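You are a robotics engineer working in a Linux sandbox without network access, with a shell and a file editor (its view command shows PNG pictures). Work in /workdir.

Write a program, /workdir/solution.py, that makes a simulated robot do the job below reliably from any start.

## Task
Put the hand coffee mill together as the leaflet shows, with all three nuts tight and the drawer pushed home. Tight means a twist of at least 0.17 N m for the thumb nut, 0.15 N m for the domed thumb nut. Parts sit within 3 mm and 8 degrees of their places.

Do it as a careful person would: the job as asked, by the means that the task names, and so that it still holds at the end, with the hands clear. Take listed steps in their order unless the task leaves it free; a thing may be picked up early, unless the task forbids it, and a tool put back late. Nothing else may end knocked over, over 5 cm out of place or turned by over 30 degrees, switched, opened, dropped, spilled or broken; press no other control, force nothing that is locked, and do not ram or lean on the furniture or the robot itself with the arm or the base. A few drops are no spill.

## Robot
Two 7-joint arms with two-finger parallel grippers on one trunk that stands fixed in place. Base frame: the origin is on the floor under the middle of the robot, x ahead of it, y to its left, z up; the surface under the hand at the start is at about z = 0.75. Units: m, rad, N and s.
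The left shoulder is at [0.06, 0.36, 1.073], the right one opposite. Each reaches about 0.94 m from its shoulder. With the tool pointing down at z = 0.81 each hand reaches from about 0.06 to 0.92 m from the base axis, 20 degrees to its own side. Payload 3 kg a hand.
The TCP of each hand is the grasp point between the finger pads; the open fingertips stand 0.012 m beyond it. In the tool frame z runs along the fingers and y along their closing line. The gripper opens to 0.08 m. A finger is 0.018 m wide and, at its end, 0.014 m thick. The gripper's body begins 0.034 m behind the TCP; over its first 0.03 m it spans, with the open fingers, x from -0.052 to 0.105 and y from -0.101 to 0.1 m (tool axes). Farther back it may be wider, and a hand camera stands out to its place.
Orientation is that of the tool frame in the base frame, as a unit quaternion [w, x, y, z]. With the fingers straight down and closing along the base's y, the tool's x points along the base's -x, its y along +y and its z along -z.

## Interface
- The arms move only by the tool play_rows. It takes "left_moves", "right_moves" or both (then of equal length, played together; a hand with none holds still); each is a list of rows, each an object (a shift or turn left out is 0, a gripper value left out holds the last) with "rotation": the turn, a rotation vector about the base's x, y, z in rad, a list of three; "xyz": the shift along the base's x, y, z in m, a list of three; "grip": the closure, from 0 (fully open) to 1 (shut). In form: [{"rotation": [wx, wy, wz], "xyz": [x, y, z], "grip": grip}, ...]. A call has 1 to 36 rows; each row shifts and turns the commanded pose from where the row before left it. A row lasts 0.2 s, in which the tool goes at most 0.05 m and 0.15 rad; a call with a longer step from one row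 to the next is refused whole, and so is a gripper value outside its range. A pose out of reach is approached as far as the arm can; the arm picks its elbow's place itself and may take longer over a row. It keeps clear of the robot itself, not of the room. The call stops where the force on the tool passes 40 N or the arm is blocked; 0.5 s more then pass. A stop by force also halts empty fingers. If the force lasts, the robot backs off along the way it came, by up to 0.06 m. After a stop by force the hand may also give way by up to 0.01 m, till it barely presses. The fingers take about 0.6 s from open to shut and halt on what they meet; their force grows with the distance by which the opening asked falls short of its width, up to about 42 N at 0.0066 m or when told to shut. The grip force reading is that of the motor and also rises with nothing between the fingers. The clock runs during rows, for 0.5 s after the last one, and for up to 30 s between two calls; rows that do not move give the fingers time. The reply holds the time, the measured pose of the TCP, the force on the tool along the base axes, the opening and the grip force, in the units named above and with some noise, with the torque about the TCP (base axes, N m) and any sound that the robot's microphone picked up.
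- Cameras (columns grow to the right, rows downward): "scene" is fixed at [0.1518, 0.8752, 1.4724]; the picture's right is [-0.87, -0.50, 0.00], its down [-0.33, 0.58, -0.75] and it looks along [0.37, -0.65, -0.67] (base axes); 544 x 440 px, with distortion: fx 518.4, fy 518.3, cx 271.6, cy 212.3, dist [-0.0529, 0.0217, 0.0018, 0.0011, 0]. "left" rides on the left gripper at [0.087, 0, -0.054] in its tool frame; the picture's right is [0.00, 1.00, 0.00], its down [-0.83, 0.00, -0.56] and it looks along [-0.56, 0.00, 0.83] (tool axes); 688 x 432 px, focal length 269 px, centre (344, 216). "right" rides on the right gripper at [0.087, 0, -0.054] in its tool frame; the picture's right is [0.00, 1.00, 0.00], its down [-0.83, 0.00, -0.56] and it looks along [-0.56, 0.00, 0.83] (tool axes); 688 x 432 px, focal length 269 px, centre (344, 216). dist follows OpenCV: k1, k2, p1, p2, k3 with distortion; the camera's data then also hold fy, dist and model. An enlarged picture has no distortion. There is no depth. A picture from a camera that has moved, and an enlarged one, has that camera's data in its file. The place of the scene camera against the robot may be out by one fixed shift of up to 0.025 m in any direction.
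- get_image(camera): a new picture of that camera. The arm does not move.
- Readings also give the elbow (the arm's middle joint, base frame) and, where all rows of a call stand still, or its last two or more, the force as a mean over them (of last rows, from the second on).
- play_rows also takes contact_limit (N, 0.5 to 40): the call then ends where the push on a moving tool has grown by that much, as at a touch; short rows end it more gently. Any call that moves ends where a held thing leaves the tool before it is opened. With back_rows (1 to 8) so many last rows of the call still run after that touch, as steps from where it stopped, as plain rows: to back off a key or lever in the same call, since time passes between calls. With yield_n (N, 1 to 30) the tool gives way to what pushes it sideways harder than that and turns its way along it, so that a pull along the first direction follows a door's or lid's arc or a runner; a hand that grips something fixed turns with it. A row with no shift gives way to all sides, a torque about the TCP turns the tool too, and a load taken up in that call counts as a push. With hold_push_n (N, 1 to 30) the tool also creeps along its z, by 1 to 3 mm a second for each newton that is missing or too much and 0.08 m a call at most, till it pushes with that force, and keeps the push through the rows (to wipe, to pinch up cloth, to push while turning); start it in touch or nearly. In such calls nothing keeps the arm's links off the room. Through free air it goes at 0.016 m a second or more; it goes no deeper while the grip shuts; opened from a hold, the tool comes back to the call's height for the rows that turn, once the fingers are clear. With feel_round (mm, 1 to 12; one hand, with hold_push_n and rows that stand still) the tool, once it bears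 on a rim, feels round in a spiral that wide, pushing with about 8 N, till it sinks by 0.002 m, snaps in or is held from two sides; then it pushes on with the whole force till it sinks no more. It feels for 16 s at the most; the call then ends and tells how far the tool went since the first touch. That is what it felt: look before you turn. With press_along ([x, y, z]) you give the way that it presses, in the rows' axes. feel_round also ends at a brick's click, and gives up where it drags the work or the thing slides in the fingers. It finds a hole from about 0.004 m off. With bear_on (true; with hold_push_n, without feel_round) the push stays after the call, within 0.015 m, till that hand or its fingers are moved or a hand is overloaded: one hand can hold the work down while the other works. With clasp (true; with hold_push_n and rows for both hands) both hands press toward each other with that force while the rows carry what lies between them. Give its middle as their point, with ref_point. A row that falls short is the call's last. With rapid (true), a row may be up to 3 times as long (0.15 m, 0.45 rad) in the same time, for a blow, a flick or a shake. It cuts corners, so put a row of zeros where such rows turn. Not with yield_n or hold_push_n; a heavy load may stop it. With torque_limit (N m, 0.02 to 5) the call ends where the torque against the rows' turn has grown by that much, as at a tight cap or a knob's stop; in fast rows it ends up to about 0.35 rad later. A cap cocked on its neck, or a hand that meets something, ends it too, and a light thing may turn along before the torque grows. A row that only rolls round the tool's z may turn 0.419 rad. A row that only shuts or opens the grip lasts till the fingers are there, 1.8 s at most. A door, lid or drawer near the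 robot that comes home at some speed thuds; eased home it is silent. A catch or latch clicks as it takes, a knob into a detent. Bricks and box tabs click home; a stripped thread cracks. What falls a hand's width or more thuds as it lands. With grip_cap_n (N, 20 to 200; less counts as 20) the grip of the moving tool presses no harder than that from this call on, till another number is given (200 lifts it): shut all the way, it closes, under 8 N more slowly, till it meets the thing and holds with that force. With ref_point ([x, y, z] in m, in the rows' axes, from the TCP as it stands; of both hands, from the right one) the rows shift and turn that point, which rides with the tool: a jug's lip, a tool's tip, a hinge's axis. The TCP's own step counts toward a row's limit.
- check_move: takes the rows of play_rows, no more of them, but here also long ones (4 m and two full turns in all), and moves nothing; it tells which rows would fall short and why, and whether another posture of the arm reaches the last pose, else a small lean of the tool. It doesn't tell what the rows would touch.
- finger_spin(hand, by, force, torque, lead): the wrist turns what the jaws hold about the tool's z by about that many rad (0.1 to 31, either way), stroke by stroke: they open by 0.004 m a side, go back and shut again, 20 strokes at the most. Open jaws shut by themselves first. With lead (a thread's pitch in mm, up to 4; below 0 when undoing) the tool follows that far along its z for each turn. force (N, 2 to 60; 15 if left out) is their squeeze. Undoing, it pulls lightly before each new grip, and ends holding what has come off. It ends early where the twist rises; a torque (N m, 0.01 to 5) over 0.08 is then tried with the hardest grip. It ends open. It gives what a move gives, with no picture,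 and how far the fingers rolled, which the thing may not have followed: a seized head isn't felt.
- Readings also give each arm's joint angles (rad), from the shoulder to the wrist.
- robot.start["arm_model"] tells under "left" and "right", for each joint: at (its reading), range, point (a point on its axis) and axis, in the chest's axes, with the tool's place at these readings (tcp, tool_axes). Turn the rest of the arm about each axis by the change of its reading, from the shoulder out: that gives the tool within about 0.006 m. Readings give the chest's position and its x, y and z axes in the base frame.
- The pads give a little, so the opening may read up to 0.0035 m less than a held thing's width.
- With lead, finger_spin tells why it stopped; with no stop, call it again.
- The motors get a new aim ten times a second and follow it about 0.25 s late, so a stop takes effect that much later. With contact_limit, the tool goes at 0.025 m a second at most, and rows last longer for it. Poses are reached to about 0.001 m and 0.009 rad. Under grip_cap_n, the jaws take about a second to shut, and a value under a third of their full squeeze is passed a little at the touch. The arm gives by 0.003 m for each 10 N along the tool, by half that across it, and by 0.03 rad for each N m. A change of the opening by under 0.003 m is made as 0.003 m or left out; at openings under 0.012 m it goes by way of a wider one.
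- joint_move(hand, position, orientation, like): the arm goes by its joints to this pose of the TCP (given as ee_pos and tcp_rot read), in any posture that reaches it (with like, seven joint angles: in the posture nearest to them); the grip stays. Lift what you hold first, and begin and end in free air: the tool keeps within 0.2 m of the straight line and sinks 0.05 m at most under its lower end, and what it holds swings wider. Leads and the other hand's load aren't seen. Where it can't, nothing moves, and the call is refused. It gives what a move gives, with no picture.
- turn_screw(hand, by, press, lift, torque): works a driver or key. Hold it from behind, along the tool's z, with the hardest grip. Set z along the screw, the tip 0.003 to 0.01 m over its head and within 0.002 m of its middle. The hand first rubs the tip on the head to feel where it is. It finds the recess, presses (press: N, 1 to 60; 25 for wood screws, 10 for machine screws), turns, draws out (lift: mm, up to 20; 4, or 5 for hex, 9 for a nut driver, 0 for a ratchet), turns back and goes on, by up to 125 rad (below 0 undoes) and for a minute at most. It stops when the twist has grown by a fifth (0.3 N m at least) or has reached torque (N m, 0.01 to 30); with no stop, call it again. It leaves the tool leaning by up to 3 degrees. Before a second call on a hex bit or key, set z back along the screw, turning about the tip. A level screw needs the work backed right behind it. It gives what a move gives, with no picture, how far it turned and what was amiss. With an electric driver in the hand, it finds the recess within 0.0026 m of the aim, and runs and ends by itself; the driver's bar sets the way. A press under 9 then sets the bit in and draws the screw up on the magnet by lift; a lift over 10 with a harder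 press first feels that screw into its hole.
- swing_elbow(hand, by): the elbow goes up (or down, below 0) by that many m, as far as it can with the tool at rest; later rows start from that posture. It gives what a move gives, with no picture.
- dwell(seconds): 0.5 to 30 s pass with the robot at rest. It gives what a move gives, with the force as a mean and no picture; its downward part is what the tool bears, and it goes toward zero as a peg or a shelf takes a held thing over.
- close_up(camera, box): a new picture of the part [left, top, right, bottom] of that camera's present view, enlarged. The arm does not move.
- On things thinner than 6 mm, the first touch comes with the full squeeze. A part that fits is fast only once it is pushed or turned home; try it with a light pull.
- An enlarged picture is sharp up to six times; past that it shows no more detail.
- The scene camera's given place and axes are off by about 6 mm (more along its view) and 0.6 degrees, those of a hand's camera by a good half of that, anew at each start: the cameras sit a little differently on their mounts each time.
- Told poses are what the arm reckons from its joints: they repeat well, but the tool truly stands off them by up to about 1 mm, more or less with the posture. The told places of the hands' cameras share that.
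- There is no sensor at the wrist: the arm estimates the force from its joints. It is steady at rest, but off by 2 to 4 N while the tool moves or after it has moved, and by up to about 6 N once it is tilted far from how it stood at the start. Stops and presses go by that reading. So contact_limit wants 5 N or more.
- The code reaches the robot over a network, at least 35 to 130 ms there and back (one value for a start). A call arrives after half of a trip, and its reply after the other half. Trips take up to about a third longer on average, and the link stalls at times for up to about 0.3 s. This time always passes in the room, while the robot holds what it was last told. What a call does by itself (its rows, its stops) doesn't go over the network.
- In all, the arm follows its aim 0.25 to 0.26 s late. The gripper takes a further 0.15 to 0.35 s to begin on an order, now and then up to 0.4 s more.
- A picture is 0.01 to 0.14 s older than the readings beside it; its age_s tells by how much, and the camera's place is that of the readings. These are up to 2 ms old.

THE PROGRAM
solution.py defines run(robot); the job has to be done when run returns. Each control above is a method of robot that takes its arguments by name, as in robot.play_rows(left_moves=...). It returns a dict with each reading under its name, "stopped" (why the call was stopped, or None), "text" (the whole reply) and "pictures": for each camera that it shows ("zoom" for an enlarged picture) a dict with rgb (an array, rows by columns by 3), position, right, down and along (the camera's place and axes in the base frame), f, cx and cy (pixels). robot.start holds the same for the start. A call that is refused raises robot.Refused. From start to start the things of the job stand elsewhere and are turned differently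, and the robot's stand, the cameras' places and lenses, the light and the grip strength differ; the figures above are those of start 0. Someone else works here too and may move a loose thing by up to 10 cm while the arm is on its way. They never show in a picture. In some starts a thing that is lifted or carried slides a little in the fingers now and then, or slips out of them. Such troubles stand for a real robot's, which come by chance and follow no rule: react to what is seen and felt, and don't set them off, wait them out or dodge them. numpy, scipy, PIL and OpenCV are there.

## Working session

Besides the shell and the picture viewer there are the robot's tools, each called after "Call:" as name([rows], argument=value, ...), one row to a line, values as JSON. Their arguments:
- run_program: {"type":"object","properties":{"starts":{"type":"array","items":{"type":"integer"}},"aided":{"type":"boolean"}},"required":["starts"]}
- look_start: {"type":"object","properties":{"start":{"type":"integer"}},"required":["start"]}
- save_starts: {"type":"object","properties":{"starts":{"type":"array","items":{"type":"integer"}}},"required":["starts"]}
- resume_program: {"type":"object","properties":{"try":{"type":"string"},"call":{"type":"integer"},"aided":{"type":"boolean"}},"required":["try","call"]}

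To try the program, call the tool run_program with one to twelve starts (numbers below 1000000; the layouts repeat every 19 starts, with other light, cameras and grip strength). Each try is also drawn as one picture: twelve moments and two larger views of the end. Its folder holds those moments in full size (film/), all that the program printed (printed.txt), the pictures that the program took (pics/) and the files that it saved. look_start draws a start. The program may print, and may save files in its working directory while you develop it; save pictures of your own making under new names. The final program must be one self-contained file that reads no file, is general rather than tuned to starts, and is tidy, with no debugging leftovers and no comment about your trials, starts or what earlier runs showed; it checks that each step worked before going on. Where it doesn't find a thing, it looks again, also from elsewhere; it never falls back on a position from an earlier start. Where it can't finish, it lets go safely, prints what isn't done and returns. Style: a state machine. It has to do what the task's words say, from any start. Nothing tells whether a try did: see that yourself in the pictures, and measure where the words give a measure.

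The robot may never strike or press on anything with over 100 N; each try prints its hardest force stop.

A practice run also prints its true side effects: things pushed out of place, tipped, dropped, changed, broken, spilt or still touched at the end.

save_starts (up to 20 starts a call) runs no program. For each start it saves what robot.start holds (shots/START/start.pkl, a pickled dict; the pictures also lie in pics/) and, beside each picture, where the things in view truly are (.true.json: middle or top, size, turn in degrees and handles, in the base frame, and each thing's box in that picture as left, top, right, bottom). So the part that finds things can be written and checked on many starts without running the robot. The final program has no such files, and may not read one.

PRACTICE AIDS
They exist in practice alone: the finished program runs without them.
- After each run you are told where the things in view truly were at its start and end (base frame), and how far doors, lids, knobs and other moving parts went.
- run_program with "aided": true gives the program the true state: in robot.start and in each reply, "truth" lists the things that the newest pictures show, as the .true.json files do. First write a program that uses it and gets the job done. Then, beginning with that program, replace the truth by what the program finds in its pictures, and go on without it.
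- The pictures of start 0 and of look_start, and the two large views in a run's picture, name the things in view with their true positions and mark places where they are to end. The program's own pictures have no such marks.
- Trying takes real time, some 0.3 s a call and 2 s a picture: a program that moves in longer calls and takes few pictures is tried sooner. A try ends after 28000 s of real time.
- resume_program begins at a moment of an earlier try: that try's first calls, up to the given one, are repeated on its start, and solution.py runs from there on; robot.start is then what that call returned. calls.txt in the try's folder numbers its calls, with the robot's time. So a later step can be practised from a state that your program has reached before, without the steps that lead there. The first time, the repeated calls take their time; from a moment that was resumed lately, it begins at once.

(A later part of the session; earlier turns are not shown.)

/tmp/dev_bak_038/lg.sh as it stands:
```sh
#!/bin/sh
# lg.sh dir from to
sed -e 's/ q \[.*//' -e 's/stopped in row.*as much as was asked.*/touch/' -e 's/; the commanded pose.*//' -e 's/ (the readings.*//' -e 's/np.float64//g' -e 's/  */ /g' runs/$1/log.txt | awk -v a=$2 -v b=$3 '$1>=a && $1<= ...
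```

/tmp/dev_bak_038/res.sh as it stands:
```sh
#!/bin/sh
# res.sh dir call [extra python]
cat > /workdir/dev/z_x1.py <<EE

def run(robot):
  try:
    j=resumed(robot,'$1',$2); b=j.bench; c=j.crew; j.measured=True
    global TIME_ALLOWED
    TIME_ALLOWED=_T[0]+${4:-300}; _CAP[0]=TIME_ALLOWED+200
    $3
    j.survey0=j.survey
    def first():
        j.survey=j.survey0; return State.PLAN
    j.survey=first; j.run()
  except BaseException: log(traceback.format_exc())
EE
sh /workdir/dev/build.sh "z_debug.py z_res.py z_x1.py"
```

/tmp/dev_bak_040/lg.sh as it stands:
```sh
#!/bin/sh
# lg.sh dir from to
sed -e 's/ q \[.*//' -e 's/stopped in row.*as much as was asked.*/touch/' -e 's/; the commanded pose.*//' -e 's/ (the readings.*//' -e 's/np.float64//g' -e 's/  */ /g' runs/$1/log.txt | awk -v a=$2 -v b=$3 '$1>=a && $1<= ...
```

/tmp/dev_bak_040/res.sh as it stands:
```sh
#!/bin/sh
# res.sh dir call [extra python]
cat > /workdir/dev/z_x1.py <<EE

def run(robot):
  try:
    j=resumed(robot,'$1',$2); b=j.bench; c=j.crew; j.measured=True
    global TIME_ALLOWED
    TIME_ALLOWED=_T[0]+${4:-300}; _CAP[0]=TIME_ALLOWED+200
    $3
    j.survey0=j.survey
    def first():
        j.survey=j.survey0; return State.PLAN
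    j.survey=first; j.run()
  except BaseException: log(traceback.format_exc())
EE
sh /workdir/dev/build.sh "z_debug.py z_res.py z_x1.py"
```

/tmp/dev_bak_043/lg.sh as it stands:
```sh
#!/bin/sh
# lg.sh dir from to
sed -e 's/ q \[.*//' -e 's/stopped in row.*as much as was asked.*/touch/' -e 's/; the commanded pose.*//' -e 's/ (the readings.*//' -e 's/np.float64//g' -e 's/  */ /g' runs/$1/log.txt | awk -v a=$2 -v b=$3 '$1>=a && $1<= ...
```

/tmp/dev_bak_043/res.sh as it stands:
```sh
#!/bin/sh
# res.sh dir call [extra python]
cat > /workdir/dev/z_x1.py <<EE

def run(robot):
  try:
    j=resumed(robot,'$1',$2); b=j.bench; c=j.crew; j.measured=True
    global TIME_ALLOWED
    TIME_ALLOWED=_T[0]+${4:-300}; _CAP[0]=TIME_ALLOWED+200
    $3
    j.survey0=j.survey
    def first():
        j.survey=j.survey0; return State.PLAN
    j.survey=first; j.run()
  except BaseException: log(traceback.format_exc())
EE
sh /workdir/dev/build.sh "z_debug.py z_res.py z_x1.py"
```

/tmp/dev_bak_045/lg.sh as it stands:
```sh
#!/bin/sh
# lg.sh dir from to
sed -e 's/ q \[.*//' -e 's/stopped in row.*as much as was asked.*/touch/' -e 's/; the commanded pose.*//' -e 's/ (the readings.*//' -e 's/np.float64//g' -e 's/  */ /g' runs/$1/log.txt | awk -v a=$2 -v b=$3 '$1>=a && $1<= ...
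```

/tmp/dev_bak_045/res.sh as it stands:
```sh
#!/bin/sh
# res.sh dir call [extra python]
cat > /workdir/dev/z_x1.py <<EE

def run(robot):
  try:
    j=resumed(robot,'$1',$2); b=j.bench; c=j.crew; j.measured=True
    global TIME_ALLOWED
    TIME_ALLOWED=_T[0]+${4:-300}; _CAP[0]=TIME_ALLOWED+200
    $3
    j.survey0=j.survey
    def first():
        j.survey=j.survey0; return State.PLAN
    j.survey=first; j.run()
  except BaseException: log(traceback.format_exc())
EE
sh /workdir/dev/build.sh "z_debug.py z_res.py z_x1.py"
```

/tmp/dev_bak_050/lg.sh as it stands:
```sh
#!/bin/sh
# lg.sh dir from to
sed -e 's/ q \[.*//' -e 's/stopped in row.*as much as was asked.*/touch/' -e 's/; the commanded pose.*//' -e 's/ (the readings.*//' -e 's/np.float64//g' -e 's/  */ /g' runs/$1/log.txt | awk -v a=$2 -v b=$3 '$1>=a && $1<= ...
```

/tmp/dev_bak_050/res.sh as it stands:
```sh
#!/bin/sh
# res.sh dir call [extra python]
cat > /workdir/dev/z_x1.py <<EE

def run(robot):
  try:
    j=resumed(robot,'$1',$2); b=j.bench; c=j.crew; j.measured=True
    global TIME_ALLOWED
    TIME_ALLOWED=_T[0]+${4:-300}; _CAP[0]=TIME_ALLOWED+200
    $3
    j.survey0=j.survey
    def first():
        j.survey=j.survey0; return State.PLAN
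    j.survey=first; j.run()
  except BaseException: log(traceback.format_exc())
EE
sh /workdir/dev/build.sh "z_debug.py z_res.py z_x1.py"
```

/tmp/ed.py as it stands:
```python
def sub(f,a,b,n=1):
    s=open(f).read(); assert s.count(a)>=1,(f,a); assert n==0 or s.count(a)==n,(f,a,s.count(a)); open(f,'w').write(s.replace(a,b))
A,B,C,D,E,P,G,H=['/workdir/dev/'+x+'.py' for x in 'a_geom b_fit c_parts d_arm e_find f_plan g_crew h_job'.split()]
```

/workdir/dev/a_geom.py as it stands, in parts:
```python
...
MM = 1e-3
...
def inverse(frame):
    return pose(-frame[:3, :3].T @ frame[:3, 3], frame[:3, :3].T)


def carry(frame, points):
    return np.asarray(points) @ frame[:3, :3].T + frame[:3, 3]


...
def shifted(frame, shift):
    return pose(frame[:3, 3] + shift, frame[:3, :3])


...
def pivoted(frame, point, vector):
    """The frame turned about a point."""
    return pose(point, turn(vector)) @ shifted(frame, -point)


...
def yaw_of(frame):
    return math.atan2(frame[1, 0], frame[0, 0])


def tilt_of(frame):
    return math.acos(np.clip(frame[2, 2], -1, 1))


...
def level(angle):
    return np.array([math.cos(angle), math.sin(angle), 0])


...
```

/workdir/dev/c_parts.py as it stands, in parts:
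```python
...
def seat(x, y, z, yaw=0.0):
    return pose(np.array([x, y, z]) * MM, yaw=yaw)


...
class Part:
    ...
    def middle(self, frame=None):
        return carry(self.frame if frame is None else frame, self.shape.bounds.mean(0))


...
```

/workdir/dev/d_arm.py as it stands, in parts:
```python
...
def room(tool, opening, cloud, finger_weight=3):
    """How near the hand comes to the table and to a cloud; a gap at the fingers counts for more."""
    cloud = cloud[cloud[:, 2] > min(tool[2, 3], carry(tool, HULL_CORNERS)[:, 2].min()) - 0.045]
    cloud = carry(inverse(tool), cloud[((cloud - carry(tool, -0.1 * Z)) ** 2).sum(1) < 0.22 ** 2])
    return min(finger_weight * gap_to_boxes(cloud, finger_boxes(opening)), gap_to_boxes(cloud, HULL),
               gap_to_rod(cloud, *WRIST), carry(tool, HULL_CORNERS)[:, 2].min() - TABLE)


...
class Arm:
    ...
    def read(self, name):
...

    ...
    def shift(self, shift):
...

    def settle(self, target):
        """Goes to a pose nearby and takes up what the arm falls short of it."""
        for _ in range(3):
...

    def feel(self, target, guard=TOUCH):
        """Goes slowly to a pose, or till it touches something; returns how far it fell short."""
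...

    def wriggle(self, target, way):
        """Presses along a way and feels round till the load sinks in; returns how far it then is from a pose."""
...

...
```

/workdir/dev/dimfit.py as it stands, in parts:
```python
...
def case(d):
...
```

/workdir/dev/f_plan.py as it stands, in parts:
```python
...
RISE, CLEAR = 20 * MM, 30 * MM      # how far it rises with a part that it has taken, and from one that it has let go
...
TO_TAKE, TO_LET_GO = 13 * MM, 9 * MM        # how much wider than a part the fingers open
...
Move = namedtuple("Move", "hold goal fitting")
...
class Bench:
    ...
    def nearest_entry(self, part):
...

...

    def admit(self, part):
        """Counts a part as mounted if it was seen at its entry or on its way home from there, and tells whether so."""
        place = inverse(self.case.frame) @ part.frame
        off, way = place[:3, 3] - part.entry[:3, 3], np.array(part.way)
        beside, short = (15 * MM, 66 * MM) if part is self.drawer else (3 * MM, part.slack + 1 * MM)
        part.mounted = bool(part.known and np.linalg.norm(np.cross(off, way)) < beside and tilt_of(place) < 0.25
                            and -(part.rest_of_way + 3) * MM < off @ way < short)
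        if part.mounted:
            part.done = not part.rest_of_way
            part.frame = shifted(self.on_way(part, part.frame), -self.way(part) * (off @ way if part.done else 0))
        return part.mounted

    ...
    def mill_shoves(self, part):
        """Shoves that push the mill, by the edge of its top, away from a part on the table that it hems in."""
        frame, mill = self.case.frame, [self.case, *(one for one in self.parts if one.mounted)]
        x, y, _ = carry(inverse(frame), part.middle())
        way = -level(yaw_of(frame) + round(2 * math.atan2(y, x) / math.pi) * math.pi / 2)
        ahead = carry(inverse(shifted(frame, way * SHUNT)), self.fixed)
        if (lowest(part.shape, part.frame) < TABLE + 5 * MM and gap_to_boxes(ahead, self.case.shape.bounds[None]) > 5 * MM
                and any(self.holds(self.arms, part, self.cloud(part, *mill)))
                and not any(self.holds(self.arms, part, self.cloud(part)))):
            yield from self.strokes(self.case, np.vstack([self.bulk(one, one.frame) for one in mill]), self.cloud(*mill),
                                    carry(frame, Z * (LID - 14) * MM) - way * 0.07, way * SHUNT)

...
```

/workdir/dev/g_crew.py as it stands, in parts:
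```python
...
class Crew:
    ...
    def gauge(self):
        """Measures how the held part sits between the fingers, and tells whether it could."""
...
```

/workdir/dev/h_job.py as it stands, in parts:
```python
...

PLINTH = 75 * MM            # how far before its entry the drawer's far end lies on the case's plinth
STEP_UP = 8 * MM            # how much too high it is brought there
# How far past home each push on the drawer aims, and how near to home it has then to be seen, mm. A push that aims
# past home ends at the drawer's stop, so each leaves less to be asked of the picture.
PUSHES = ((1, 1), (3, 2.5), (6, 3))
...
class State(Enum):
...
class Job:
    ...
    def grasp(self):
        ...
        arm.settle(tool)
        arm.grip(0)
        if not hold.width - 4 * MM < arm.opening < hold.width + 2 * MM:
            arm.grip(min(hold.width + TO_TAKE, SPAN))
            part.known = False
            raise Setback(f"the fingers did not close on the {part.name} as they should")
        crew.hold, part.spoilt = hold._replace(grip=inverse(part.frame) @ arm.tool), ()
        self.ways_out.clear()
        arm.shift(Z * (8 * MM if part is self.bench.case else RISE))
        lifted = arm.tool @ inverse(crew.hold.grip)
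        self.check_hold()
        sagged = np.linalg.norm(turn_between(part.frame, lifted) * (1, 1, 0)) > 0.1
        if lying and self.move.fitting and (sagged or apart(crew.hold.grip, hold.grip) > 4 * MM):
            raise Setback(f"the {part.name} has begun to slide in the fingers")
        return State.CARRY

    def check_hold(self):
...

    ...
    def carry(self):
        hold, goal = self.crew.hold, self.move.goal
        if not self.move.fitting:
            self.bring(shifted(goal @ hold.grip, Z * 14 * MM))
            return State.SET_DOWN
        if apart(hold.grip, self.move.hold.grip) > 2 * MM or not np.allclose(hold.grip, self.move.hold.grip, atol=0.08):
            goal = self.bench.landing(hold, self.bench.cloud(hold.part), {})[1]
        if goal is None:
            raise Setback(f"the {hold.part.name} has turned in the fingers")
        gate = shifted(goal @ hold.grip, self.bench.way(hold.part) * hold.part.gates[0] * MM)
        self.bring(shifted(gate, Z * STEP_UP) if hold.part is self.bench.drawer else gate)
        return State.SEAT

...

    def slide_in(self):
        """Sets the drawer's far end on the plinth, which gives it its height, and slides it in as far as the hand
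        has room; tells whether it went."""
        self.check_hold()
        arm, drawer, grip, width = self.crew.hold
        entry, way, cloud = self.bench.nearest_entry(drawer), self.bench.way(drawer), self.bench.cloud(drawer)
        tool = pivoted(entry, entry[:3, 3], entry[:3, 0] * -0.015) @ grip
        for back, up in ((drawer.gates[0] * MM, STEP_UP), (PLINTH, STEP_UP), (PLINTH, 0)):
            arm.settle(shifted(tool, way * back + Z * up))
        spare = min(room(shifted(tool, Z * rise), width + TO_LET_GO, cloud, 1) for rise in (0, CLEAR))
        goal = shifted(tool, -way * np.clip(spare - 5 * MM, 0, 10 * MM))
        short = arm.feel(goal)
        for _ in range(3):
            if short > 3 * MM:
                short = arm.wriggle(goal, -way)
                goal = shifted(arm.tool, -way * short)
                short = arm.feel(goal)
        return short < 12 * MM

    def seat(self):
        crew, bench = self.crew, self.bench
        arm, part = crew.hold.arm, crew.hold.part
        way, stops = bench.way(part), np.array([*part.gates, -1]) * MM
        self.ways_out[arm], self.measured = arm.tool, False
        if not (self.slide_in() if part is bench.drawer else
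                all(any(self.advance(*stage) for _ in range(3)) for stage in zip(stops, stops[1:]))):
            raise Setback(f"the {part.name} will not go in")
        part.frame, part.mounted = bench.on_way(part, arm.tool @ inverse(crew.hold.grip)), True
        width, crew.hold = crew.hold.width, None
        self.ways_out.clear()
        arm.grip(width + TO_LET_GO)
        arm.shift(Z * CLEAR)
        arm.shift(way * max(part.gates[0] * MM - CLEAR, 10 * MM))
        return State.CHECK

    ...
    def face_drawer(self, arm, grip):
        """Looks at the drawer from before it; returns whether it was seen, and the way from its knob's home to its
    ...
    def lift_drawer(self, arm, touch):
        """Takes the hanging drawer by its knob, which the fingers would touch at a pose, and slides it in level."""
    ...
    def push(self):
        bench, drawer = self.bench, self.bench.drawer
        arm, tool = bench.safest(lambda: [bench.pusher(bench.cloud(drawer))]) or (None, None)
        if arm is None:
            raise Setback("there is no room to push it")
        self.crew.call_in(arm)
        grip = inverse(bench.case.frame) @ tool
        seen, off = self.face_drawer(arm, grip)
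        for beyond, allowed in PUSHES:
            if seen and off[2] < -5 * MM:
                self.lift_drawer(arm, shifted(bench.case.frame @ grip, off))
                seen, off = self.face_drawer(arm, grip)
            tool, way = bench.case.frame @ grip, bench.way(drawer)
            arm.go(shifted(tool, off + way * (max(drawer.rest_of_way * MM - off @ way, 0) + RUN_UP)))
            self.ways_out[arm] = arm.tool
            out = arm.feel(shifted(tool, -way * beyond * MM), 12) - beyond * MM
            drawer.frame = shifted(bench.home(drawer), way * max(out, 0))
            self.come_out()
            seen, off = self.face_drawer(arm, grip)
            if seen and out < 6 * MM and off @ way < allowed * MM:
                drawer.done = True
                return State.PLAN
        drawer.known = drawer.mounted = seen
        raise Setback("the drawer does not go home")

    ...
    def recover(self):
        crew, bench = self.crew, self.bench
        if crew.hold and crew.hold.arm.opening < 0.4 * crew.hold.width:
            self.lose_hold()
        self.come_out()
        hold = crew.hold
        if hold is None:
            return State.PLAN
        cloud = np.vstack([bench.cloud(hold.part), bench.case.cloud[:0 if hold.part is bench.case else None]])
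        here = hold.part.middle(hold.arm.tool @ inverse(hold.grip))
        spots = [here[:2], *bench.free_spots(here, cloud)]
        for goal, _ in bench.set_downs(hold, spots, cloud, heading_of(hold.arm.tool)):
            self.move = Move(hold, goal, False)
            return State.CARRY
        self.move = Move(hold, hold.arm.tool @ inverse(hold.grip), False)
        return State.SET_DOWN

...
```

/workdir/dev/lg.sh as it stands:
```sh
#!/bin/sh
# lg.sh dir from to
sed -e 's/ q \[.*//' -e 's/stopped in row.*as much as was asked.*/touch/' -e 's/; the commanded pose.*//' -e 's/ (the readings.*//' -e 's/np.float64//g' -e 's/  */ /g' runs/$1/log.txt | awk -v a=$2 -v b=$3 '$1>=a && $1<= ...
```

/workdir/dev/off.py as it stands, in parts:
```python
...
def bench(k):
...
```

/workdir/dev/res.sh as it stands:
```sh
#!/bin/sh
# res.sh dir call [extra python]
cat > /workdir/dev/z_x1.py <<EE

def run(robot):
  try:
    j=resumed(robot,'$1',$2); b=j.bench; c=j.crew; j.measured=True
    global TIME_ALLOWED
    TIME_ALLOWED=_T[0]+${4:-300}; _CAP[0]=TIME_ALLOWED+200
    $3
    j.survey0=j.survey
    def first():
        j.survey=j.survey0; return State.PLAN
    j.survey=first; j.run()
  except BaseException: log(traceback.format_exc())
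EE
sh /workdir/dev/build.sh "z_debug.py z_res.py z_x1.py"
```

```bash
cd /workdir; cat > /tmp/e4.py <<'EE'
exec(open('/tmp/ed.py').read())
s=open(H).read()
i=s.index('    def slide_in(self):'); j=s.index('    def seat(self):')
s=s[:i]+'''    def slide_in(self):
        """Sets the drawer's far end on the plinth, which gives it its height, works it into the opening corner
        first, and slides it in as far as the hand has room; tells whether it went."""
        def poised(back, aside, up, skew):
            skewed = pivoted(tool, carry(entry, DRAWER_END), Z * skew)
            return shifted(skewed, entry[:3, :3] @ (aside, -back, up) * MM)

        self.check_hold()
        arm, drawer, grip, width = self.crew.hold
        entry, way, cloud = self.bench.nearest_entry(drawer), self.bench.way(drawer), self.bench.cloud(drawer)
        tool = pivoted(entry, entry[:3, 3], entry[:3, 0] * -0.015) @ grip
        for stage in ONTO_PLINTH:
            arm.settle(poised(*stage))
        for stage in CORNER_FIRST:
            arm.feel(poised(*stage))
        spare = min(room(shifted(tool, Z * rise), width + TO_LET_GO, cloud, 1) for rise in (0, CLEAR))
        goal = shifted(tool, -way * np.clip(spare - 5 * MM, 0, 10 * MM))
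        short = arm.feel(goal)
        if short > 3 * MM:
            short = arm.wriggle(goal, -way)
            short = arm.feel(shifted(arm.tool, -way * short))
        return short < 12 * MM

'''+s[j:]
open(H,'w').write(s)
sub(H,'''PLINTH = 75 * MM            # how far before its entry the drawer's far end lies on the case's plinth
STEP_UP = 8 * MM            # how much too high it is brought there
''','''STEP_UP = 8                 # how much too high the drawer is brought before the case, mm
# The stages of its far end from there: how far before, beside and over its entry, mm, and how far askew, rad.
ONTO_PLINTH = ((94, -3, STEP_UP, 0.1), (78, -3, STEP_UP, 0.1), (78, -3, 0, 0.1))
CORNER_FIRST = ((69, -3, 0, 0.1), (69, 2, 0, 0.1), (62, 1.5, 0, 0.04), (54, 0, 0, 0))
''')
sub(H,'shifted(gate, Z * STEP_UP) if','shifted(gate, Z * STEP_UP * MM) if')
sub(H,'''        for beyond, allowed in PUSHES:
            if seen and off[2] < -5 * MM:
                self.lift_drawer(arm, shifted(bench.case.frame @ grip, off))
                seen, off = self.face_drawer(arm, grip)
''','''        for beyond, allowed in PUSHES:
            if seen and off[2] < -5 * MM:
                self.lift_drawer(arm, shifted(bench.case.frame @ grip, off))
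                seen, off = self.face_drawer(arm, grip)
            if not seen:
                break
''')
sub(H,'''        arm.shift(Z * (8 * MM if part is self.bench.case else RISE))
''','''        if part is self.bench.drawer:
            arm.shift(self.bench.way_free())
        arm.shift(Z * (8 * MM if part is self.bench.case else RISE))
''')
sub(H,'''        hold = crew.hold
        if hold is None:
            return State.PLAN
        cloud =''','''        if crew.hold is None:
            return State.PLAN
        doubt = 0 if crew.gauge() else np.ptp(crew.hold.part.shape.bounds, axis=0).max()     # how far it may hang down
        hold = crew.hold
        cloud =''')
sub(H,'''            self.move = Move(hold, goal, False)
            return State.CARRY
        self.move = Move(hold, hold''','''            self.move = Move(hold, shifted(goal, Z * doubt), False)
            return State.CARRY
        self.move = Move(hold, hold''')
sub(P,'''    def admit(self, part):''','''    def outward(self, part):
        """The way out from that side of the case which is nearest to a part."""
        x, y, _ = carry(inverse(self.case.frame), part.middle())
        return level(yaw_of(self.case.frame) + round(2 * math.atan2(y, x) / math.pi) * math.pi / 2)

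    def way_free(self):
        """The shift that takes the drawer out from under the case's top, if any of it lies there."""
        inside, way = carry(inverse(self.case.frame), self.drawer.cloud), self.outward(self.drawer)
        under = self.drawer.cloud[(np.abs(inside) < (0.075, 0.075, 0.07)).all(1)]
        return way * (0.08 - (under - self.case.frame[:3, 3]) @ way).max(initial=0)

    def admit(self, part):''')
sub(P,'''        x, y, _ = carry(inverse(frame), part.middle())
        way = -level(yaw_of(frame) + round(2 * math.atan2(y, x) / math.pi) * math.pi / 2)
''','''        way = -self.outward(part)
''')
sub(P,'''        beside, short = (15 * MM, 66 * MM) if part is self.drawer else (3 * MM, part.slack + 1 * MM)
        part.mounted = bool(part.known and np.linalg.norm(np.cross(off, way)) < beside and tilt_of(place) < 0.25
                            and -(part.rest_of_way + 3) * MM < off @ way < short)''','''        beside, askew, short = (15 * MM, 0.15, 66 * MM) if part is self.drawer else (3 * MM, 4, part.slack + 1 * MM)
        part.mounted = bool(part.known and np.linalg.norm(np.cross(off, way)) < beside and tilt_of(place) < 0.25
                            and abs(yaw_of(place)) < askew and -(part.rest_of_way + 3) * MM < off @ way < short)''')
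EE
python3 /tmp/e4.py; grep -n "DRAWER_KNOB" dev/c_parts.py; grep -n "def unit" -A4 dev/a_geom.py; sed -n 1,17p dev/c_parts.py; ls runs/050_start136/*.pk | tail -22 | tr '\n' ' '
```

```text
9:DRAWER_KNOB = np.array([0, -26.8, 19.5]) * MM       # where the drawer is pushed, in its axes
88:def unit(vector):
89-    return vector / np.maximum(np.linalg.norm(vector, axis=-1, keepdims=True), 1e-12)
90-
91-
92-# --------------------------------------------------------------------------- shapes


# --------------------------------------------------------------------------- the mill's parts

LID = 87                    # height of the case's top, mm
SQUARE = 100.7              # height of the middle of the square on the spindle, mm
PITCH = 1 * MM              # of all three threads
STUD = 58.1                 # the studs stand this far out along both axes, mm
DRAWER_KNOB = np.array([0, -26.8, 19.5]) * MM       # where the drawer is pushed, in its axes


def cap(radius, foot, top, steps=6):
    """The corners of a rounded top."""
    angles = np.linspace(0, math.pi / 2, steps)[:-1]
    return [(radius * math.cos(a), foot + (top - foot) * math.sin(a)) for a in angles] + [(0, top)]


runs/050_start136/st517.pk runs/050_start136/st525.pk runs/050_start136/st548.pk runs/050_start136/st703.pk runs/050_start136/st751.pk runs/050_start136/st774.pk runs/050_start136/st801.pk runs/050_start136/st810.pk runs/050_start136/st820.pk runs/050_start136/st821.pk runs/050_start136/st822.pk runs/050_start136/st823.pk runs/050_start136/st824.pk runs/050_start136/st825.pk runs/050_start136/st826.pk runs/050_start136/st827.pk runs/050_start136/st828.pk runs/050_start136/st829.pk runs/050_start136/st830.pk runs/050_start136/st831.pk runs/050_start136/start.pk runs/050_start136/tour.pk 
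```

```bash
cd /workdir; python3 - <<'EE'
exec(open('/tmp/ed.py').read())
sub(C,'''DRAWER_KNOB = np.array([0, -26.8, 19.5]) * MM       # where the drawer is pushed, in its axes
''','''DRAWER_KNOB = np.array([0, -26.8, 19.5]) * MM       # where the drawer is pushed, in its axes
DRAWER_END = np.array([0, 116.2, 0]) * MM           # and its far end
''')
EE
sh dev/res.sh 050_start136 703 "pass" 300
```

```text
(no output)
```

Call:
resume_program(try="050_start136", call=703)

```text
start 136: the program ran to its end; ended at 1324 s after 63 calls; force stops 0; side effects: none; picture: runs/051_start136/film.png
truly, at the start (base frame, m): mill case middle [0.664, 0.262, 0.802], turned -85.0 degrees; burr spindle middle [0.655, 0.105, 0.808], turned -68.0 degrees; ring burr middle [0.533, 0.33, 0.765], turned -1.0 degrees; hopper middle [0.692, 0.539, 0.777], turned 176.0 degrees; thrust collar middle [0.766, 0.393, 0.754], turned 95.0 degrees; crank middle [0.72, 0.065, 0.769], turned -95.0 degrees; grounds drawer middle [0.492, 0.065, 0.771], turned -1.0 degrees; thumb nut middle [0.666, -0.007, 0.759], turned 155.0 degrees; thumb nut middle [0.785, 0.035, 0.759], turned 41.0 degrees; domed thumb nut middle [0.573, 0.389, 0.76], turned 84.0 degrees; vanilla syrup middle [0.628, -0.165, 0.816], turned -84.0 degrees; mint syrup middle [0.558, -0.24, 0.816], turned -87.0 degrees; cherry syrup middle [0.718, -0.245, 0.816], turned -98.0 degrees; mill leaflet middle [0.917, 0.26, 0.883], turned -90.0 degrees
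truly, at the end (base frame, m): mill case middle [0.634, 0.232, 0.802], turned -55.0 degrees; burr spindle middle [0.635, 0.231, 0.863], turned -151.0 degrees; ring burr middle [0.635, 0.232, 0.832], turned 125.0 degrees; hopper middle [0.634, 0.231, 0.864], turned 170.0 degrees; thrust collar middle [0.635, 0.231, 0.895], turned 41.0 degrees; crank middle [0.661, 0.195, 0.917], turned -54.0 degrees; grounds drawer middle [0.618, 0.221, 0.783], turned -55.0 degrees; thumb nut middle [0.553, 0.247, 0.85], turned 140.0 degrees; thumb nut middle [0.715, 0.218, 0.85], turned -39.0 degrees; domed thumb nut middle [0.635, 0.23, 0.919], turned 149.0 degrees
The mill is put together.
```

```bash
cd /workdir; sh dev/lg.sh 051_start136 0 3000 170 | grep -v "swing_elbow\|track"
```

```text
1224.2 c703 PLAN drawer
1224.2 c703 move right drawer at [490.7 21.1 749.9] y-1.2 t0.1 h1.6>0.6 lean -0.45>-0.45 fit cpu 0.4
1224.2 c703 GRASP drawer
1236.2 c706 call joint_move 5.0s None 
1251.4 c716 calib right [ 1.63 -3.34 1.4 ] [-0.0006 0.0011 -0.0053] met 0.65 [633.6 232.8 750.6] y-55.3 t0.0
1258.8 c719 fit d000 sight_case case met 0.80 d [ 0.2 -0.3 -0.2] [ 0.1 -0.1 -0. ] [633.9 232.5 750.4] y-55.3 t0.1
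1261.8 c721 fit d001 match drawer met 0.72 d [-1. 0.6 0.5] [ 0.1 -0. -0.2] [489.7 21.7 750.4] y-1.4 t0.1
1264.4 c723 feel short -0.3 F [-0.5, 0.8, -4.5] side [ 0.3 -0.5 -0.3]
1268.3 c727 grip 4.4 43.3
1270.1 c730 fit d002 match drawer met 0.68 d [-0.9 -0.2 1. ] [ 0.4 -0.1 -0.3] [488.1 21.0 771.2] y-1.6 t0.5
1270.1 c730 CARRY drawer
1273.1 c731 SEAT drawer
1273.1 c732 fit d003 match drawer met 0.71 d [-0.1 -0.3 -0.4] [-0. 0.1 0.1] [467.3 115.1 769.5] y-54.8 t0.2
1282.8 c742 feel short 0.3 F [-0.4, 1.4, -1.8] side [-0.1 -0.2 -0.7]
1283.6 c743 feel short 0.5 F [-1.1, 2.2, -1.5] side [-0.4 0.3 -0.7]
1284.7 c744 feel short 0.2 F [-1.3, 0.3, -1.4] side [ 0.4 -0.2 0.4]
1285.8 c745 feel short 0.0 F [0.3, -0.8, -3.4] side [ 0.1 -0.1 -0.8]
1288.7 c746 feel short 0.2 F [-1.0, -1.0, -2.7] side [-0.2 -0.1 0.7]
1289.9 c747 grip 14.4 0.1
1292.4 c749 CHECK drawer
1292.4 c750 fit d004 sight_case case met 0.82 d [ 0.3 -1.2 -0.1] [-0.1 -0.1 -0.5] [634.2 231.3 750.3] y-55.9 t0.1
1292.4 c751 fit d005 match drawer met 0.65 d [ 0.9 0.7 -0.5] [-0.2 -0.1 0.5] rel [-0.1 -108.9 12.3] y0.6 t0.2
1292.4 c751 PLAN drawer
1292.4 c751 PUSH drawer
1300.5 c753 call joint_move 4.3s None 
1308.5 c756 fit d006 sight_case case met 0.72 d [ 0.7 1.4 -0.6] [-0. 0. 0.8] [634.9 232.7 749.7] y-55.1 t0.0
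1308.5 c757 fit d007 match drawer met 0.71 d [-0.9 -0.1 -1. ] [ 0.5 -0.3 -0.3] rel [-0.4 -109.7 11.8] y0.2 t0.6
1314.2 c759 feel short 2.0 F [-3.7, -3.0, -0.2] side [-1.6 -1.2 0.1]
1317.5 c762 fit d008 sight_case case met 0.77 d [-0. 0. -0.] [-0. 0. -0.] [634.9 232.7 749.6] y-55.1 t0.0
1317.5 c763 fit d009 match drawer met 0.57 d [0.1 0.2 1.8] [-0.8 1. -0. ] rel [-0.1 -65.0 14.6] y-0.0 t1.3
1317.5 c763 fit d010 match drawer met 0.60 d [-0.1 0.1 1.8] [-1. 1.2 -0. ] rel [-0.1 -65.2 14.6] y-0.0 t1.6
1317.5 c763 PLAN drawer
1317.5 c763 LEAVE drawer
```

```bash
cd /workdir; sh dev/res.sh 050_start136 703 "j.slide_in=lambda f=j.slide_in:(b.place_case(b.case.frame@pose((.003,0,0.001))),f())[1]; j.push=lambda:State.END" 300
```

```text
(no output)
```

Call:
resume_program(try="050_start136", call=703)

```text
start 136: the program ran to its end; ended at 1292 s after 50 calls; force stops 0; side effects: none; picture: runs/052_start136/film.png
truly, at the start (base frame, m): mill case middle [0.664, 0.262, 0.802], turned -85.0 degrees; burr spindle middle [0.655, 0.105, 0.808], turned -68.0 degrees; ring burr middle [0.533, 0.33, 0.765], turned -1.0 degrees; hopper middle [0.692, 0.539, 0.777], turned 176.0 degrees; thrust collar middle [0.766, 0.393, 0.754], turned 95.0 degrees; crank middle [0.72, 0.065, 0.769], turned -95.0 degrees; grounds drawer middle [0.492, 0.065, 0.771], turned -1.0 degrees; thumb nut middle [0.666, -0.007, 0.759], turned 155.0 degrees; thumb nut middle [0.785, 0.035, 0.759], turned 41.0 degrees; domed thumb nut middle [0.573, 0.389, 0.76], turned 84.0 degrees; vanilla syrup middle [0.628, -0.165, 0.816], turned -84.0 degrees; mint syrup middle [0.558, -0.24, 0.816], turned -87.0 degrees; cherry syrup middle [0.718, -0.245, 0.816], turned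 -98.0 degrees; mill leaflet middle [0.917, 0.26, 0.883], turned -90.0 degrees
truly, at the end (base frame, m): mill case middle [0.634, 0.232, 0.802], turned -55.0 degrees; burr spindle middle [0.635, 0.231, 0.863], turned -151.0 degrees; ring burr middle [0.635, 0.232, 0.832], turned 126.0 degrees; hopper middle [0.635, 0.231, 0.864], turned 170.0 degrees; thrust collar middle [0.636, 0.231, 0.895], turned 42.0 degrees; crank middle [0.661, 0.194, 0.917], turned -54.0 degrees; grounds drawer middle [0.581, 0.193, 0.783], turned -55.0 degrees; thumb nut middle [0.553, 0.246, 0.85], turned 140.0 degrees; thumb nut middle [0.715, 0.218, 0.85], turned -39.0 degrees; domed thumb nut middle [0.636, 0.23, 0.919], turned 150.0 degrees; vanilla syrup middle [0.628, -0.165, 0.816], turned -84.0 degrees; mint syrup middle [0.558, -0.24, 0.816], turned -87.0 degrees; cherry syrup middle [0.718, -0.245, 0.816], turned -98.0 degrees; mill leaflet middle [0.917, 0.26, 0.883], turned -90.0 degrees
```

```bash
cd /workdir; sh dev/lg.sh 052_start136 1272 3000 170 | grep -v "swing_elbow\|track"; sh dev/res.sh 050_start136 703 "j.slide_in=lambda f=j.slide_in:(b.place_case(b.case.frame@pose((-.003,0,-0.001))),f())[1]; j.push=lambda:State.END" 300
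```

```text
1272.3 c731 SEAT drawer
1272.3 c732 fit d003 match drawer met 0.71 d [-0.1 -0.1 -0.5] [0. 0.1 0.2] [466.5 117.2 770.3] y-55.1 t0.1
1281.2 c742 feel short 0.6 F [-1.7, -0.4, 0.6] side [-0.5 -0.4 0. ]
1282.2 c743 feel short 1.6 F [-3.9, 0.9, -2.4] side [-0.8 1.3 -0.3]
1283.3 c744 feel short -0.1 F [-4.2, 3.7, -2.5] side [-1.1 0.3 -0.7]
1284.5 c745 feel short 0.0 F [-3.9, 2.0, -2.7] side [ 0.4 -0.1 -0.4]
1287.3 c746 feel short 0.5 F [-4.4, 2.4, -5.2] side [-0.4 -0.3 0.1]
1289.0 c747 grip 14.4 0.1
1291.4 c749 CHECK drawer
1291.4 c750 fit d004 sight_case case met 0.75 d [-0.8 0.1 -0.9] [ 0. 0. -0.7] [634.9 230.6 750.6] y-56.1 t0.1
1291.4 c751 fit d005 match drawer met 0.65 d [ 1.7 -1.1 -0.7] [0. 0. 1.1] rel [1.8 -109.6 12.1] y1.1 t0.0
1291.4 c751 PLAN drawer
```

Call:
resume_program(try="050_start136", call=703)

```text
start 136: the program ran to its end; ended at 1409 s after 103 calls; force stops 0; side effects: none; picture: runs/053_start136/film.png
truly, at the start (base frame, m): mill case middle [0.664, 0.262, 0.802], turned -85.0 degrees; burr spindle middle [0.655, 0.105, 0.808], turned -68.0 degrees; ring burr middle [0.533, 0.33, 0.765], turned -1.0 degrees; hopper middle [0.692, 0.539, 0.777], turned 176.0 degrees; thrust collar middle [0.766, 0.393, 0.754], turned 95.0 degrees; crank middle [0.72, 0.065, 0.769], turned -95.0 degrees; grounds drawer middle [0.492, 0.065, 0.771], turned -1.0 degrees; thumb nut middle [0.666, -0.007, 0.759], turned 155.0 degrees; thumb nut middle [0.785, 0.035, 0.759], turned 41.0 degrees; domed thumb nut middle [0.573, 0.389, 0.76], turned 84.0 degrees; vanilla syrup middle [0.628, -0.165, 0.816], turned -84.0 degrees; mint syrup middle [0.558, -0.24, 0.816], turned -87.0 degrees; cherry syrup middle [0.718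, -0.245, 0.816], turned -98.0 degrees; mill leaflet middle [0.917, 0.26, 0.883], turned -90.0 degrees
truly, at the end (base frame, m): mill case middle [0.634, 0.233, 0.802], turned -55.0 degrees; burr spindle middle [0.634, 0.232, 0.863], turned -151.0 degrees; ring burr middle [0.635, 0.232, 0.832], turned 125.0 degrees; hopper middle [0.634, 0.232, 0.864], turned 170.0 degrees; thrust collar middle [0.635, 0.232, 0.895], turned 41.0 degrees; crank middle [0.66, 0.195, 0.917], turned -55.0 degrees; grounds drawer middle [0.579, 0.196, 0.783], turned -55.0 degrees; thumb nut middle [0.553, 0.247, 0.85], turned 139.0 degrees; thumb nut middle [0.714, 0.218, 0.85], turned -39.0 degrees; domed thumb nut middle [0.635, 0.231, 0.919], turned 149.0 degrees; vanilla syrup middle [0.628, -0.165, 0.816], turned -84.0 degrees; mint syrup middle [0.558, -0.24, 0.816], turned -87.0 degrees; cherry syrup middle [0.718, -0.245, 0.816], turned -98.0 degrees; mill leaflet middle [0.917, 0.26, 0.883], turned -90.0 degrees
drawer: the part slipped out of the fingers
drawer: the part slipped out of the fingers
drawer: the part slipped out of the fingers
```

```bash
cd /workdir; sh dev/lg.sh 053_start136 1272 3000 170 | grep -v "swing_elbow\|track"
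```

```text
1276.0 c735 call play_rows 1.2s stopped in row 1 (right hand): the held thing left the tool
1276.0 c735 SETBACK the part slipped out of the fingers
1276.0 c735 RECOVER drawer
1276.8 c736 call play_rows 0.8s stopped in row 1 (right hand): the held thing left the tool
1276.8 c736 SETBACK the part slipped out of the fingers
1276.8 c736 RECOVER drawer
1276.8 c736 PLAN drawer
1276.8 c736 FIND drawer
1284.5 c738 call joint_move 4.1s None 
1294.3 c743 make_out d004 drawer met 0.72 ev 1363 [482.7 122.1 751.8] y-49.8 t0.9 -> [482.1 117.8 749.4] y-49.5 t6.0
1308.5 c747 make_out d005 drawer met 0.71 ev 1490 [482.1 117.8 749.4] y-49.5 t6.0 -> [482.1 118.0 749.9] y-49.7 t5.6
1308.5 c747 PLAN drawer
1308.5 c747 move right drawer at [482.1 118.0 749.9] y-49.7 t5.6 h0.7>0.6 lean -0.45>-0.35 fit cpu 0.4
1308.5 c747 GRASP drawer
1324.8 c751 fit d006 sight_case case met 0.76 d [ 2.2 -2.2 1. ] [ 0.1 -0.1 0. ] [634.6 232.7 750.5] y-55.4 t0.1
1327.2 c753 fit d007 match drawer met 0.70 d [0.2 0. 1.1] [ 0.1 -0.2 -0.3] rel [7.9 -190.5 0.9] y5.4 t5.7
1329.9 c755 feel short -0.1 F [0.2, -0.5, -1.4] side [ 0.1 -0.1 -0.1]
1331.1 c756 grip 4.4 42.9
1333.1 c758 call play_rows 1.1s stopped in row 2 (right hand): the held thing left the tool
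1333.1 c758 SETBACK the part slipped out of the fingers
1333.1 c758 RECOVER drawer
1333.1 c758 PLAN drawer
1333.1 c758 FIND drawer
1346.6 c763 make_out d008 drawer met 0.73 ev 1404 [474.8 113.0 750.8] y-50.0 t5.7 -> [472.4 111.0 748.8] y-50.5 t0.3
1359.9 c767 make_out d009 drawer met 0.69 ev 1398 [472.4 111.0 748.8] y-50.5 t0.3 -> [472.2 110.9 749.3] y-50.6 t0.1
1359.9 c767 PLAN drawer
1359.9 c767 move right drawer at [472.2 110.9 749.3] y-50.6 t0.1 h0.7>0.6 lean -0.45>-0.45 fit cpu 0.4
1359.9 c767 GRASP drawer
1377.8 c772 fit d010 sight_case case met 0.79 d [-0.8 -0.1 -0.2] [ 0.1 -0.1 -0. ] [633.8 232.6 750.2] y-55.4 t0.1
1380.2 c774 fit d011 match drawer met 0.66 d [0. 0. 1.4] [ 0. -0.1 -0.2] [472.2 111.0 750.7] y-50.8 t0.2
1382.9 c776 feel short -0.3 F [0.1, 1.9, -4.0] side [-0.3 0.4 -0.3]
1386.4 c780 grip 4.4 43.1
1388.2 c783 fit d012 match drawer met 0.69 d [ 0.6 0.5 -0. ] [ 0.2 -0.2 0.1] [472.6 111.5 770.9] y-50.7 t0.3
1388.2 c783 CARRY drawer
1389.3 c784 SEAT drawer
1389.3 c785 fit d013 match drawer met 0.69 d [-0.8 0.4 -0.1] [ 0.2 -0.2 -0.3] [466.2 116.4 771.0] y-55.3 t0.4
1398.5 c795 feel short 0.6 F [0.5, -0.4, -1.3] side [-0.6 0.1 -1.5]
1399.5 c796 feel short -0.3 F [-0.7, -0.6, -3.8] side [ 0.3 -0.3 -0.2]
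1400.5 c797 feel short 0.4 F [0.1, -2.5, -5.8] side [-0.2 -0.4 -0.3]
1401.6 c798 feel short -0.3 F [0.9, -4.7, -5.0] side [ 1.6 -0.1 0.4]
1404.8 c799 feel short 1.9 F [2.0, -3.9, -2.0] side [-1. -1.9 0.6]
1406.0 c800 grip 14.4 0.1
1408.6 c802 CHECK drawer
1408.6 c803 fit d014 sight_case case met 0.78 d [ 2.7 -1.6 1.2] [ 0.1 0.1 -0.4] [634.8 233.4 750.4] y-55.8 t0.1
1408.6 c804 fit d015 match drawer met 0.68 d [ 0.7 0.9 -0.6] [-0.1 -0.3 0.1] rel [-0.3 -110.5 12.2] y-0.1 t0.3
1408.6 c804 PLAN drawer
```

```bash
cd /workdir; sh dev/res.sh 050_start136 801 "pass" 500
```

```text
(no output)
```

Call:
resume_program(try="050_start136", call=801)

```text
start 136: the program ran to its end; ended at 1522 s after 79 calls; force stops 0; side effects: none; picture: runs/054_start136/film.png
truly, at the start (base frame, m): mill case middle [0.664, 0.262, 0.802], turned -85.0 degrees; burr spindle middle [0.655, 0.105, 0.808], turned -68.0 degrees; ring burr middle [0.533, 0.33, 0.765], turned -1.0 degrees; hopper middle [0.692, 0.539, 0.777], turned 176.0 degrees; thrust collar middle [0.766, 0.393, 0.754], turned 95.0 degrees; crank middle [0.72, 0.065, 0.769], turned -95.0 degrees; grounds drawer middle [0.492, 0.065, 0.771], turned -1.0 degrees; thumb nut middle [0.666, -0.007, 0.759], turned 155.0 degrees; thumb nut middle [0.785, 0.035, 0.759], turned 41.0 degrees; domed thumb nut middle [0.573, 0.389, 0.76], turned 84.0 degrees; vanilla syrup middle [0.628, -0.165, 0.816], turned -84.0 degrees; mint syrup middle [0.558, -0.24, 0.816], turned -87.0 degrees; cherry syrup middle [0.718, -0.245, 0.816], turned -98.0 degrees; mill leaflet middle [0.917, 0.26, 0.883], turned -90.0 degrees
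truly, at the end (base frame, m): mill case middle [0.66, 0.252, 0.802], turned -63.0 degrees; burr spindle middle [0.66, 0.251, 0.863], turned -159.0 degrees; ring burr middle [0.659, 0.252, 0.832], turned 117.0 degrees; hopper middle [0.66, 0.251, 0.864], turned 162.0 degrees; thrust collar middle [0.66, 0.251, 0.895], turned 34.0 degrees; crank middle [0.681, 0.211, 0.917], turned -62.0 degrees; grounds drawer middle [0.642, 0.244, 0.783], turned -63.0 degrees; thumb nut middle [0.582, 0.278, 0.85], turned 132.0 degrees; thumb nut middle [0.738, 0.227, 0.85], turned -47.0 degrees; domed thumb nut middle [0.661, 0.25, 0.919], turned 141.0 degrees
The mill is put together.
```

```bash
cd /workdir; sh dev/lg.sh 054_start136 0 3000 170 | grep -v "swing_elbow\|track"
```

```text
1399.7 c801 PLAN drawer
1399.7 c801 FIND drawer
1413.6 c806 make_out d000 drawer met 0.68 ev 997 [551.0 198.2 763.1] y-63.7 t0.1 -> [566.2 143.5 753.8] y-17.8 t7.5
1427.5 c810 make_out d001 drawer met 0.72 ev 1159 [566.2 143.5 753.8] y-17.8 t7.5 -> [566.3 143.6 754.2] y-17.8 t7.3
1427.5 c810 PLAN drawer
1427.5 c810 move left drawer at [566.3 143.6 754.2] y-17.8 t7.3 h1.3>1.3 lean 0.00>0.09 to [448.4 76.8 753.9] y-17.3 t5.0 cpu 1.1
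1427.5 c810 GRASP drawer
1439.8 c812 fit d002 match drawer met 0.66 d [0.2 0.8 0.1] [ 0.1 0. -0. ] rel [55.1 -132.0 4.0] y45.8 t7.2
1442.6 c814 feel short -0.1 F [0.6, 0.1, 0.1] side [ 0.1 -0.9 -0.1]
1446.3 c818 grip 16.5 42.8
1448.6 c821 fit d003 match drawer met 0.60 d [-0.4 -0.1 1.4] [-0.3 0.1 -0.6] rel [55.2 -188.7 25.5] y45.3 t6.9
1448.6 c821 CARRY drawer
1451.2 c822 SET_DOWN drawer
1451.2 c823 fit d004 match drawer met 0.61 d [ 0.2 0.1 -0.1] [ 0.3 -0.2 -0.2] [448.6 76.8 767.7] y-18.0 t5.1
1455.1 c827 feel short 0.7 F [0.4, 0.0, 1.5] side [1. 0.5 0.7]
1456.3 c828 grip 26.4 0.0
1457.5 c830 fit d005 match drawer met 0.72 d [-1.8 0.7 0.1] [ 0.2 -0. 0.1] [447.9 77.7 750.1] y-17.5 t0.2
1457.5 c830 PLAN drawer
1457.5 c830 move right drawer at [447.9 77.7 750.1] y-17.5 t0.2 h1.3>0.5 lean -0.45>-0.45 fit cpu 0.3
1457.5 c830 GRASP drawer
1470.5 c835 fit d006 sight_case case met 0.79 d [-0.4 0.5 -0.4] [ 0.1 -0.1 0.3] [660.0 252.9 750.0] y-63.3 t0.2
1473.3 c837 fit d007 match drawer met 0.73 d [-1. -0.1 0. ] [-0. 0. -0.2] [446.8 77.6 750.1] y-17.7 t0.2
1476.0 c839 feel short -0.2 F [0.4, 1.4, -1.9] side [ 0.4 -0.1 -0.2]
1479.7 c843 grip 4.4 43.0
1481.5 c846 fit d008 match drawer met 0.76 d [-0.3 0.4 0.3] [ 0.7 0. -0.3] [446.2 77.7 770.5] y-17.9 t0.7
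1481.5 c846 CARRY drawer
1483.9 c847 SEAT drawer
1483.9 c848 fit d009 match drawer met 0.70 d [-0.4 -0.4 -0.5] [-0.2 -0.1 0.1] [477.8 160.9 770.6] y-63.7 t0.4
1492.8 c858 feel short 0.1 F [-1.2, -0.5, 0.5] side [ 0.1 -0.4 -0.9]
1493.7 c859 feel short 0.7 F [-0.9, -0.4, -2.4] side [ 0.1 0.6 -0.8]
1494.7 c860 feel short 0.4 F [0.5, 0.5, -4.2] side [-0. -0.5 0.5]
1495.8 c861 feel short -0.2 F [0.4, -1.2, -2.7] side [ 0.4 -0. -0.8]
1498.7 c862 feel short 1.0 F [-0.1, 1.3, -4.0] side [-1. -0.2 0.3]
1499.9 c863 grip 14.4 0.0
1502.5 c865 CHECK drawer
1502.5 c866 fit d010 sight_case case met 0.73 d [ 0.6 -0.2 0.3] [0.1 0.1 0.1] [660.6 252.6 750.3] y-63.3 t0.1
1502.5 c867 fit d011 match drawer met 0.66 d [ 0.3 1.2 -0.6] [-0.2 -0.4 -0.2] rel [-0.9 -110.1 12.2] y-0.2 t0.5
1502.5 c867 PLAN drawer
1502.5 c867 PUSH drawer
1504.6 c869 fit d012 sight_case case met 0.84 d [ 0.1 -0.4 0.1] [ 0.2 -0.1 -0.4] [660.8 252.3 750.4] y-63.6 t0.2
1504.6 c870 fit d013 match drawer met 0.62 d [ 0.5 1. -0.8] [-0. -0.5 0.5] rel [-0.7 -109.1 12.0] y0.3 t0.5
1510.0 c872 feel short 1.2 F [-3.9, -1.1, -2.0] side [-1.2 -0.1 -0.6]
1513.3 c875 fit d014 sight_case case met 0.80 d [-0.2 0.1 -0.2] [ 0.1 -0.1 -0. ] [660.6 252.3 750.1] y-63.7 t0.2
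1513.3 c876 fit d015 match drawer met 0.69 d [-1.4 0.2 -0.5] [-0.7 1.2 0.3] rel [-0.8 -65.5 12.3] y0.3 t1.4
1513.3 c876 PLAN drawer
1513.3 c876 LEAVE drawer
```

```bash
cd /workdir; sh dev/res.sh 050_start136 822 "s0=pickle.load(open('/workdir/runs/050_start136/st820.pk','rb')); r0=b.left.reading; b.left.reading=s0['arms'][0][2]; g=inverse(s0['parts'][-1][0])@b.left.tool; b.left.reading=r0; c.hold=Hold(b.left,b.drawer,g,0.0174); j.plan0=j.plan; j.plan=lambda:(setattr(j,'plan',j.plan0),State.RECOVER)[1]" 700
```

```text
(no output)
```

Call:
resume_program(try="050_start136", call=822)

```text
start 136: the program ran to its end; ended at 1640 s after 112 calls; force stops 2, the hardest at 43 N; side effects: none; picture: runs/055_start136/film.png
truly, at the start (base frame, m): mill case middle [0.664, 0.262, 0.802], turned -85.0 degrees; burr spindle middle [0.655, 0.105, 0.808], turned -68.0 degrees; ring burr middle [0.533, 0.33, 0.765], turned -1.0 degrees; hopper middle [0.692, 0.539, 0.777], turned 176.0 degrees; thrust collar middle [0.766, 0.393, 0.754], turned 95.0 degrees; crank middle [0.72, 0.065, 0.769], turned -95.0 degrees; grounds drawer middle [0.492, 0.065, 0.771], turned -1.0 degrees; thumb nut middle [0.666, -0.007, 0.759], turned 155.0 degrees; thumb nut middle [0.785, 0.035, 0.759], turned 41.0 degrees; domed thumb nut middle [0.573, 0.389, 0.76], turned 84.0 degrees; vanilla syrup middle [0.628, -0.165, 0.816], turned -84.0 degrees; mint syrup middle [0.558, -0.24, 0.816], turned -87.0 degrees; cherry syrup middle [0.718, -0.245, 0.816], turned -98.0 degrees; mill leaflet middle [0.917, 0.26, 0.883], turned -90.0 degrees
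truly, at the end (base frame, m): mill case middle [0.632, 0.224, 0.802], turned -62.0 degrees; burr spindle middle [0.632, 0.223, 0.862], turned -52.0 degrees; ring burr middle [0.631, 0.223, 0.832], turned 119.0 degrees; hopper middle [0.632, 0.223, 0.864], turned 163.0 degrees; thrust collar middle [0.633, 0.223, 0.895], turned 39.0 degrees; crank middle [0.664, 0.254, 0.918], turned 45.0 degrees; grounds drawer middle [0.614, 0.215, 0.783], turned -62.0 degrees; thumb nut middle [0.71, 0.2, 0.85], turned -46.0 degrees; domed thumb nut middle [0.633, 0.223, 0.919], turned -112.0 degrees
drawer: the case is not where it was seen
The mill is put together.
```

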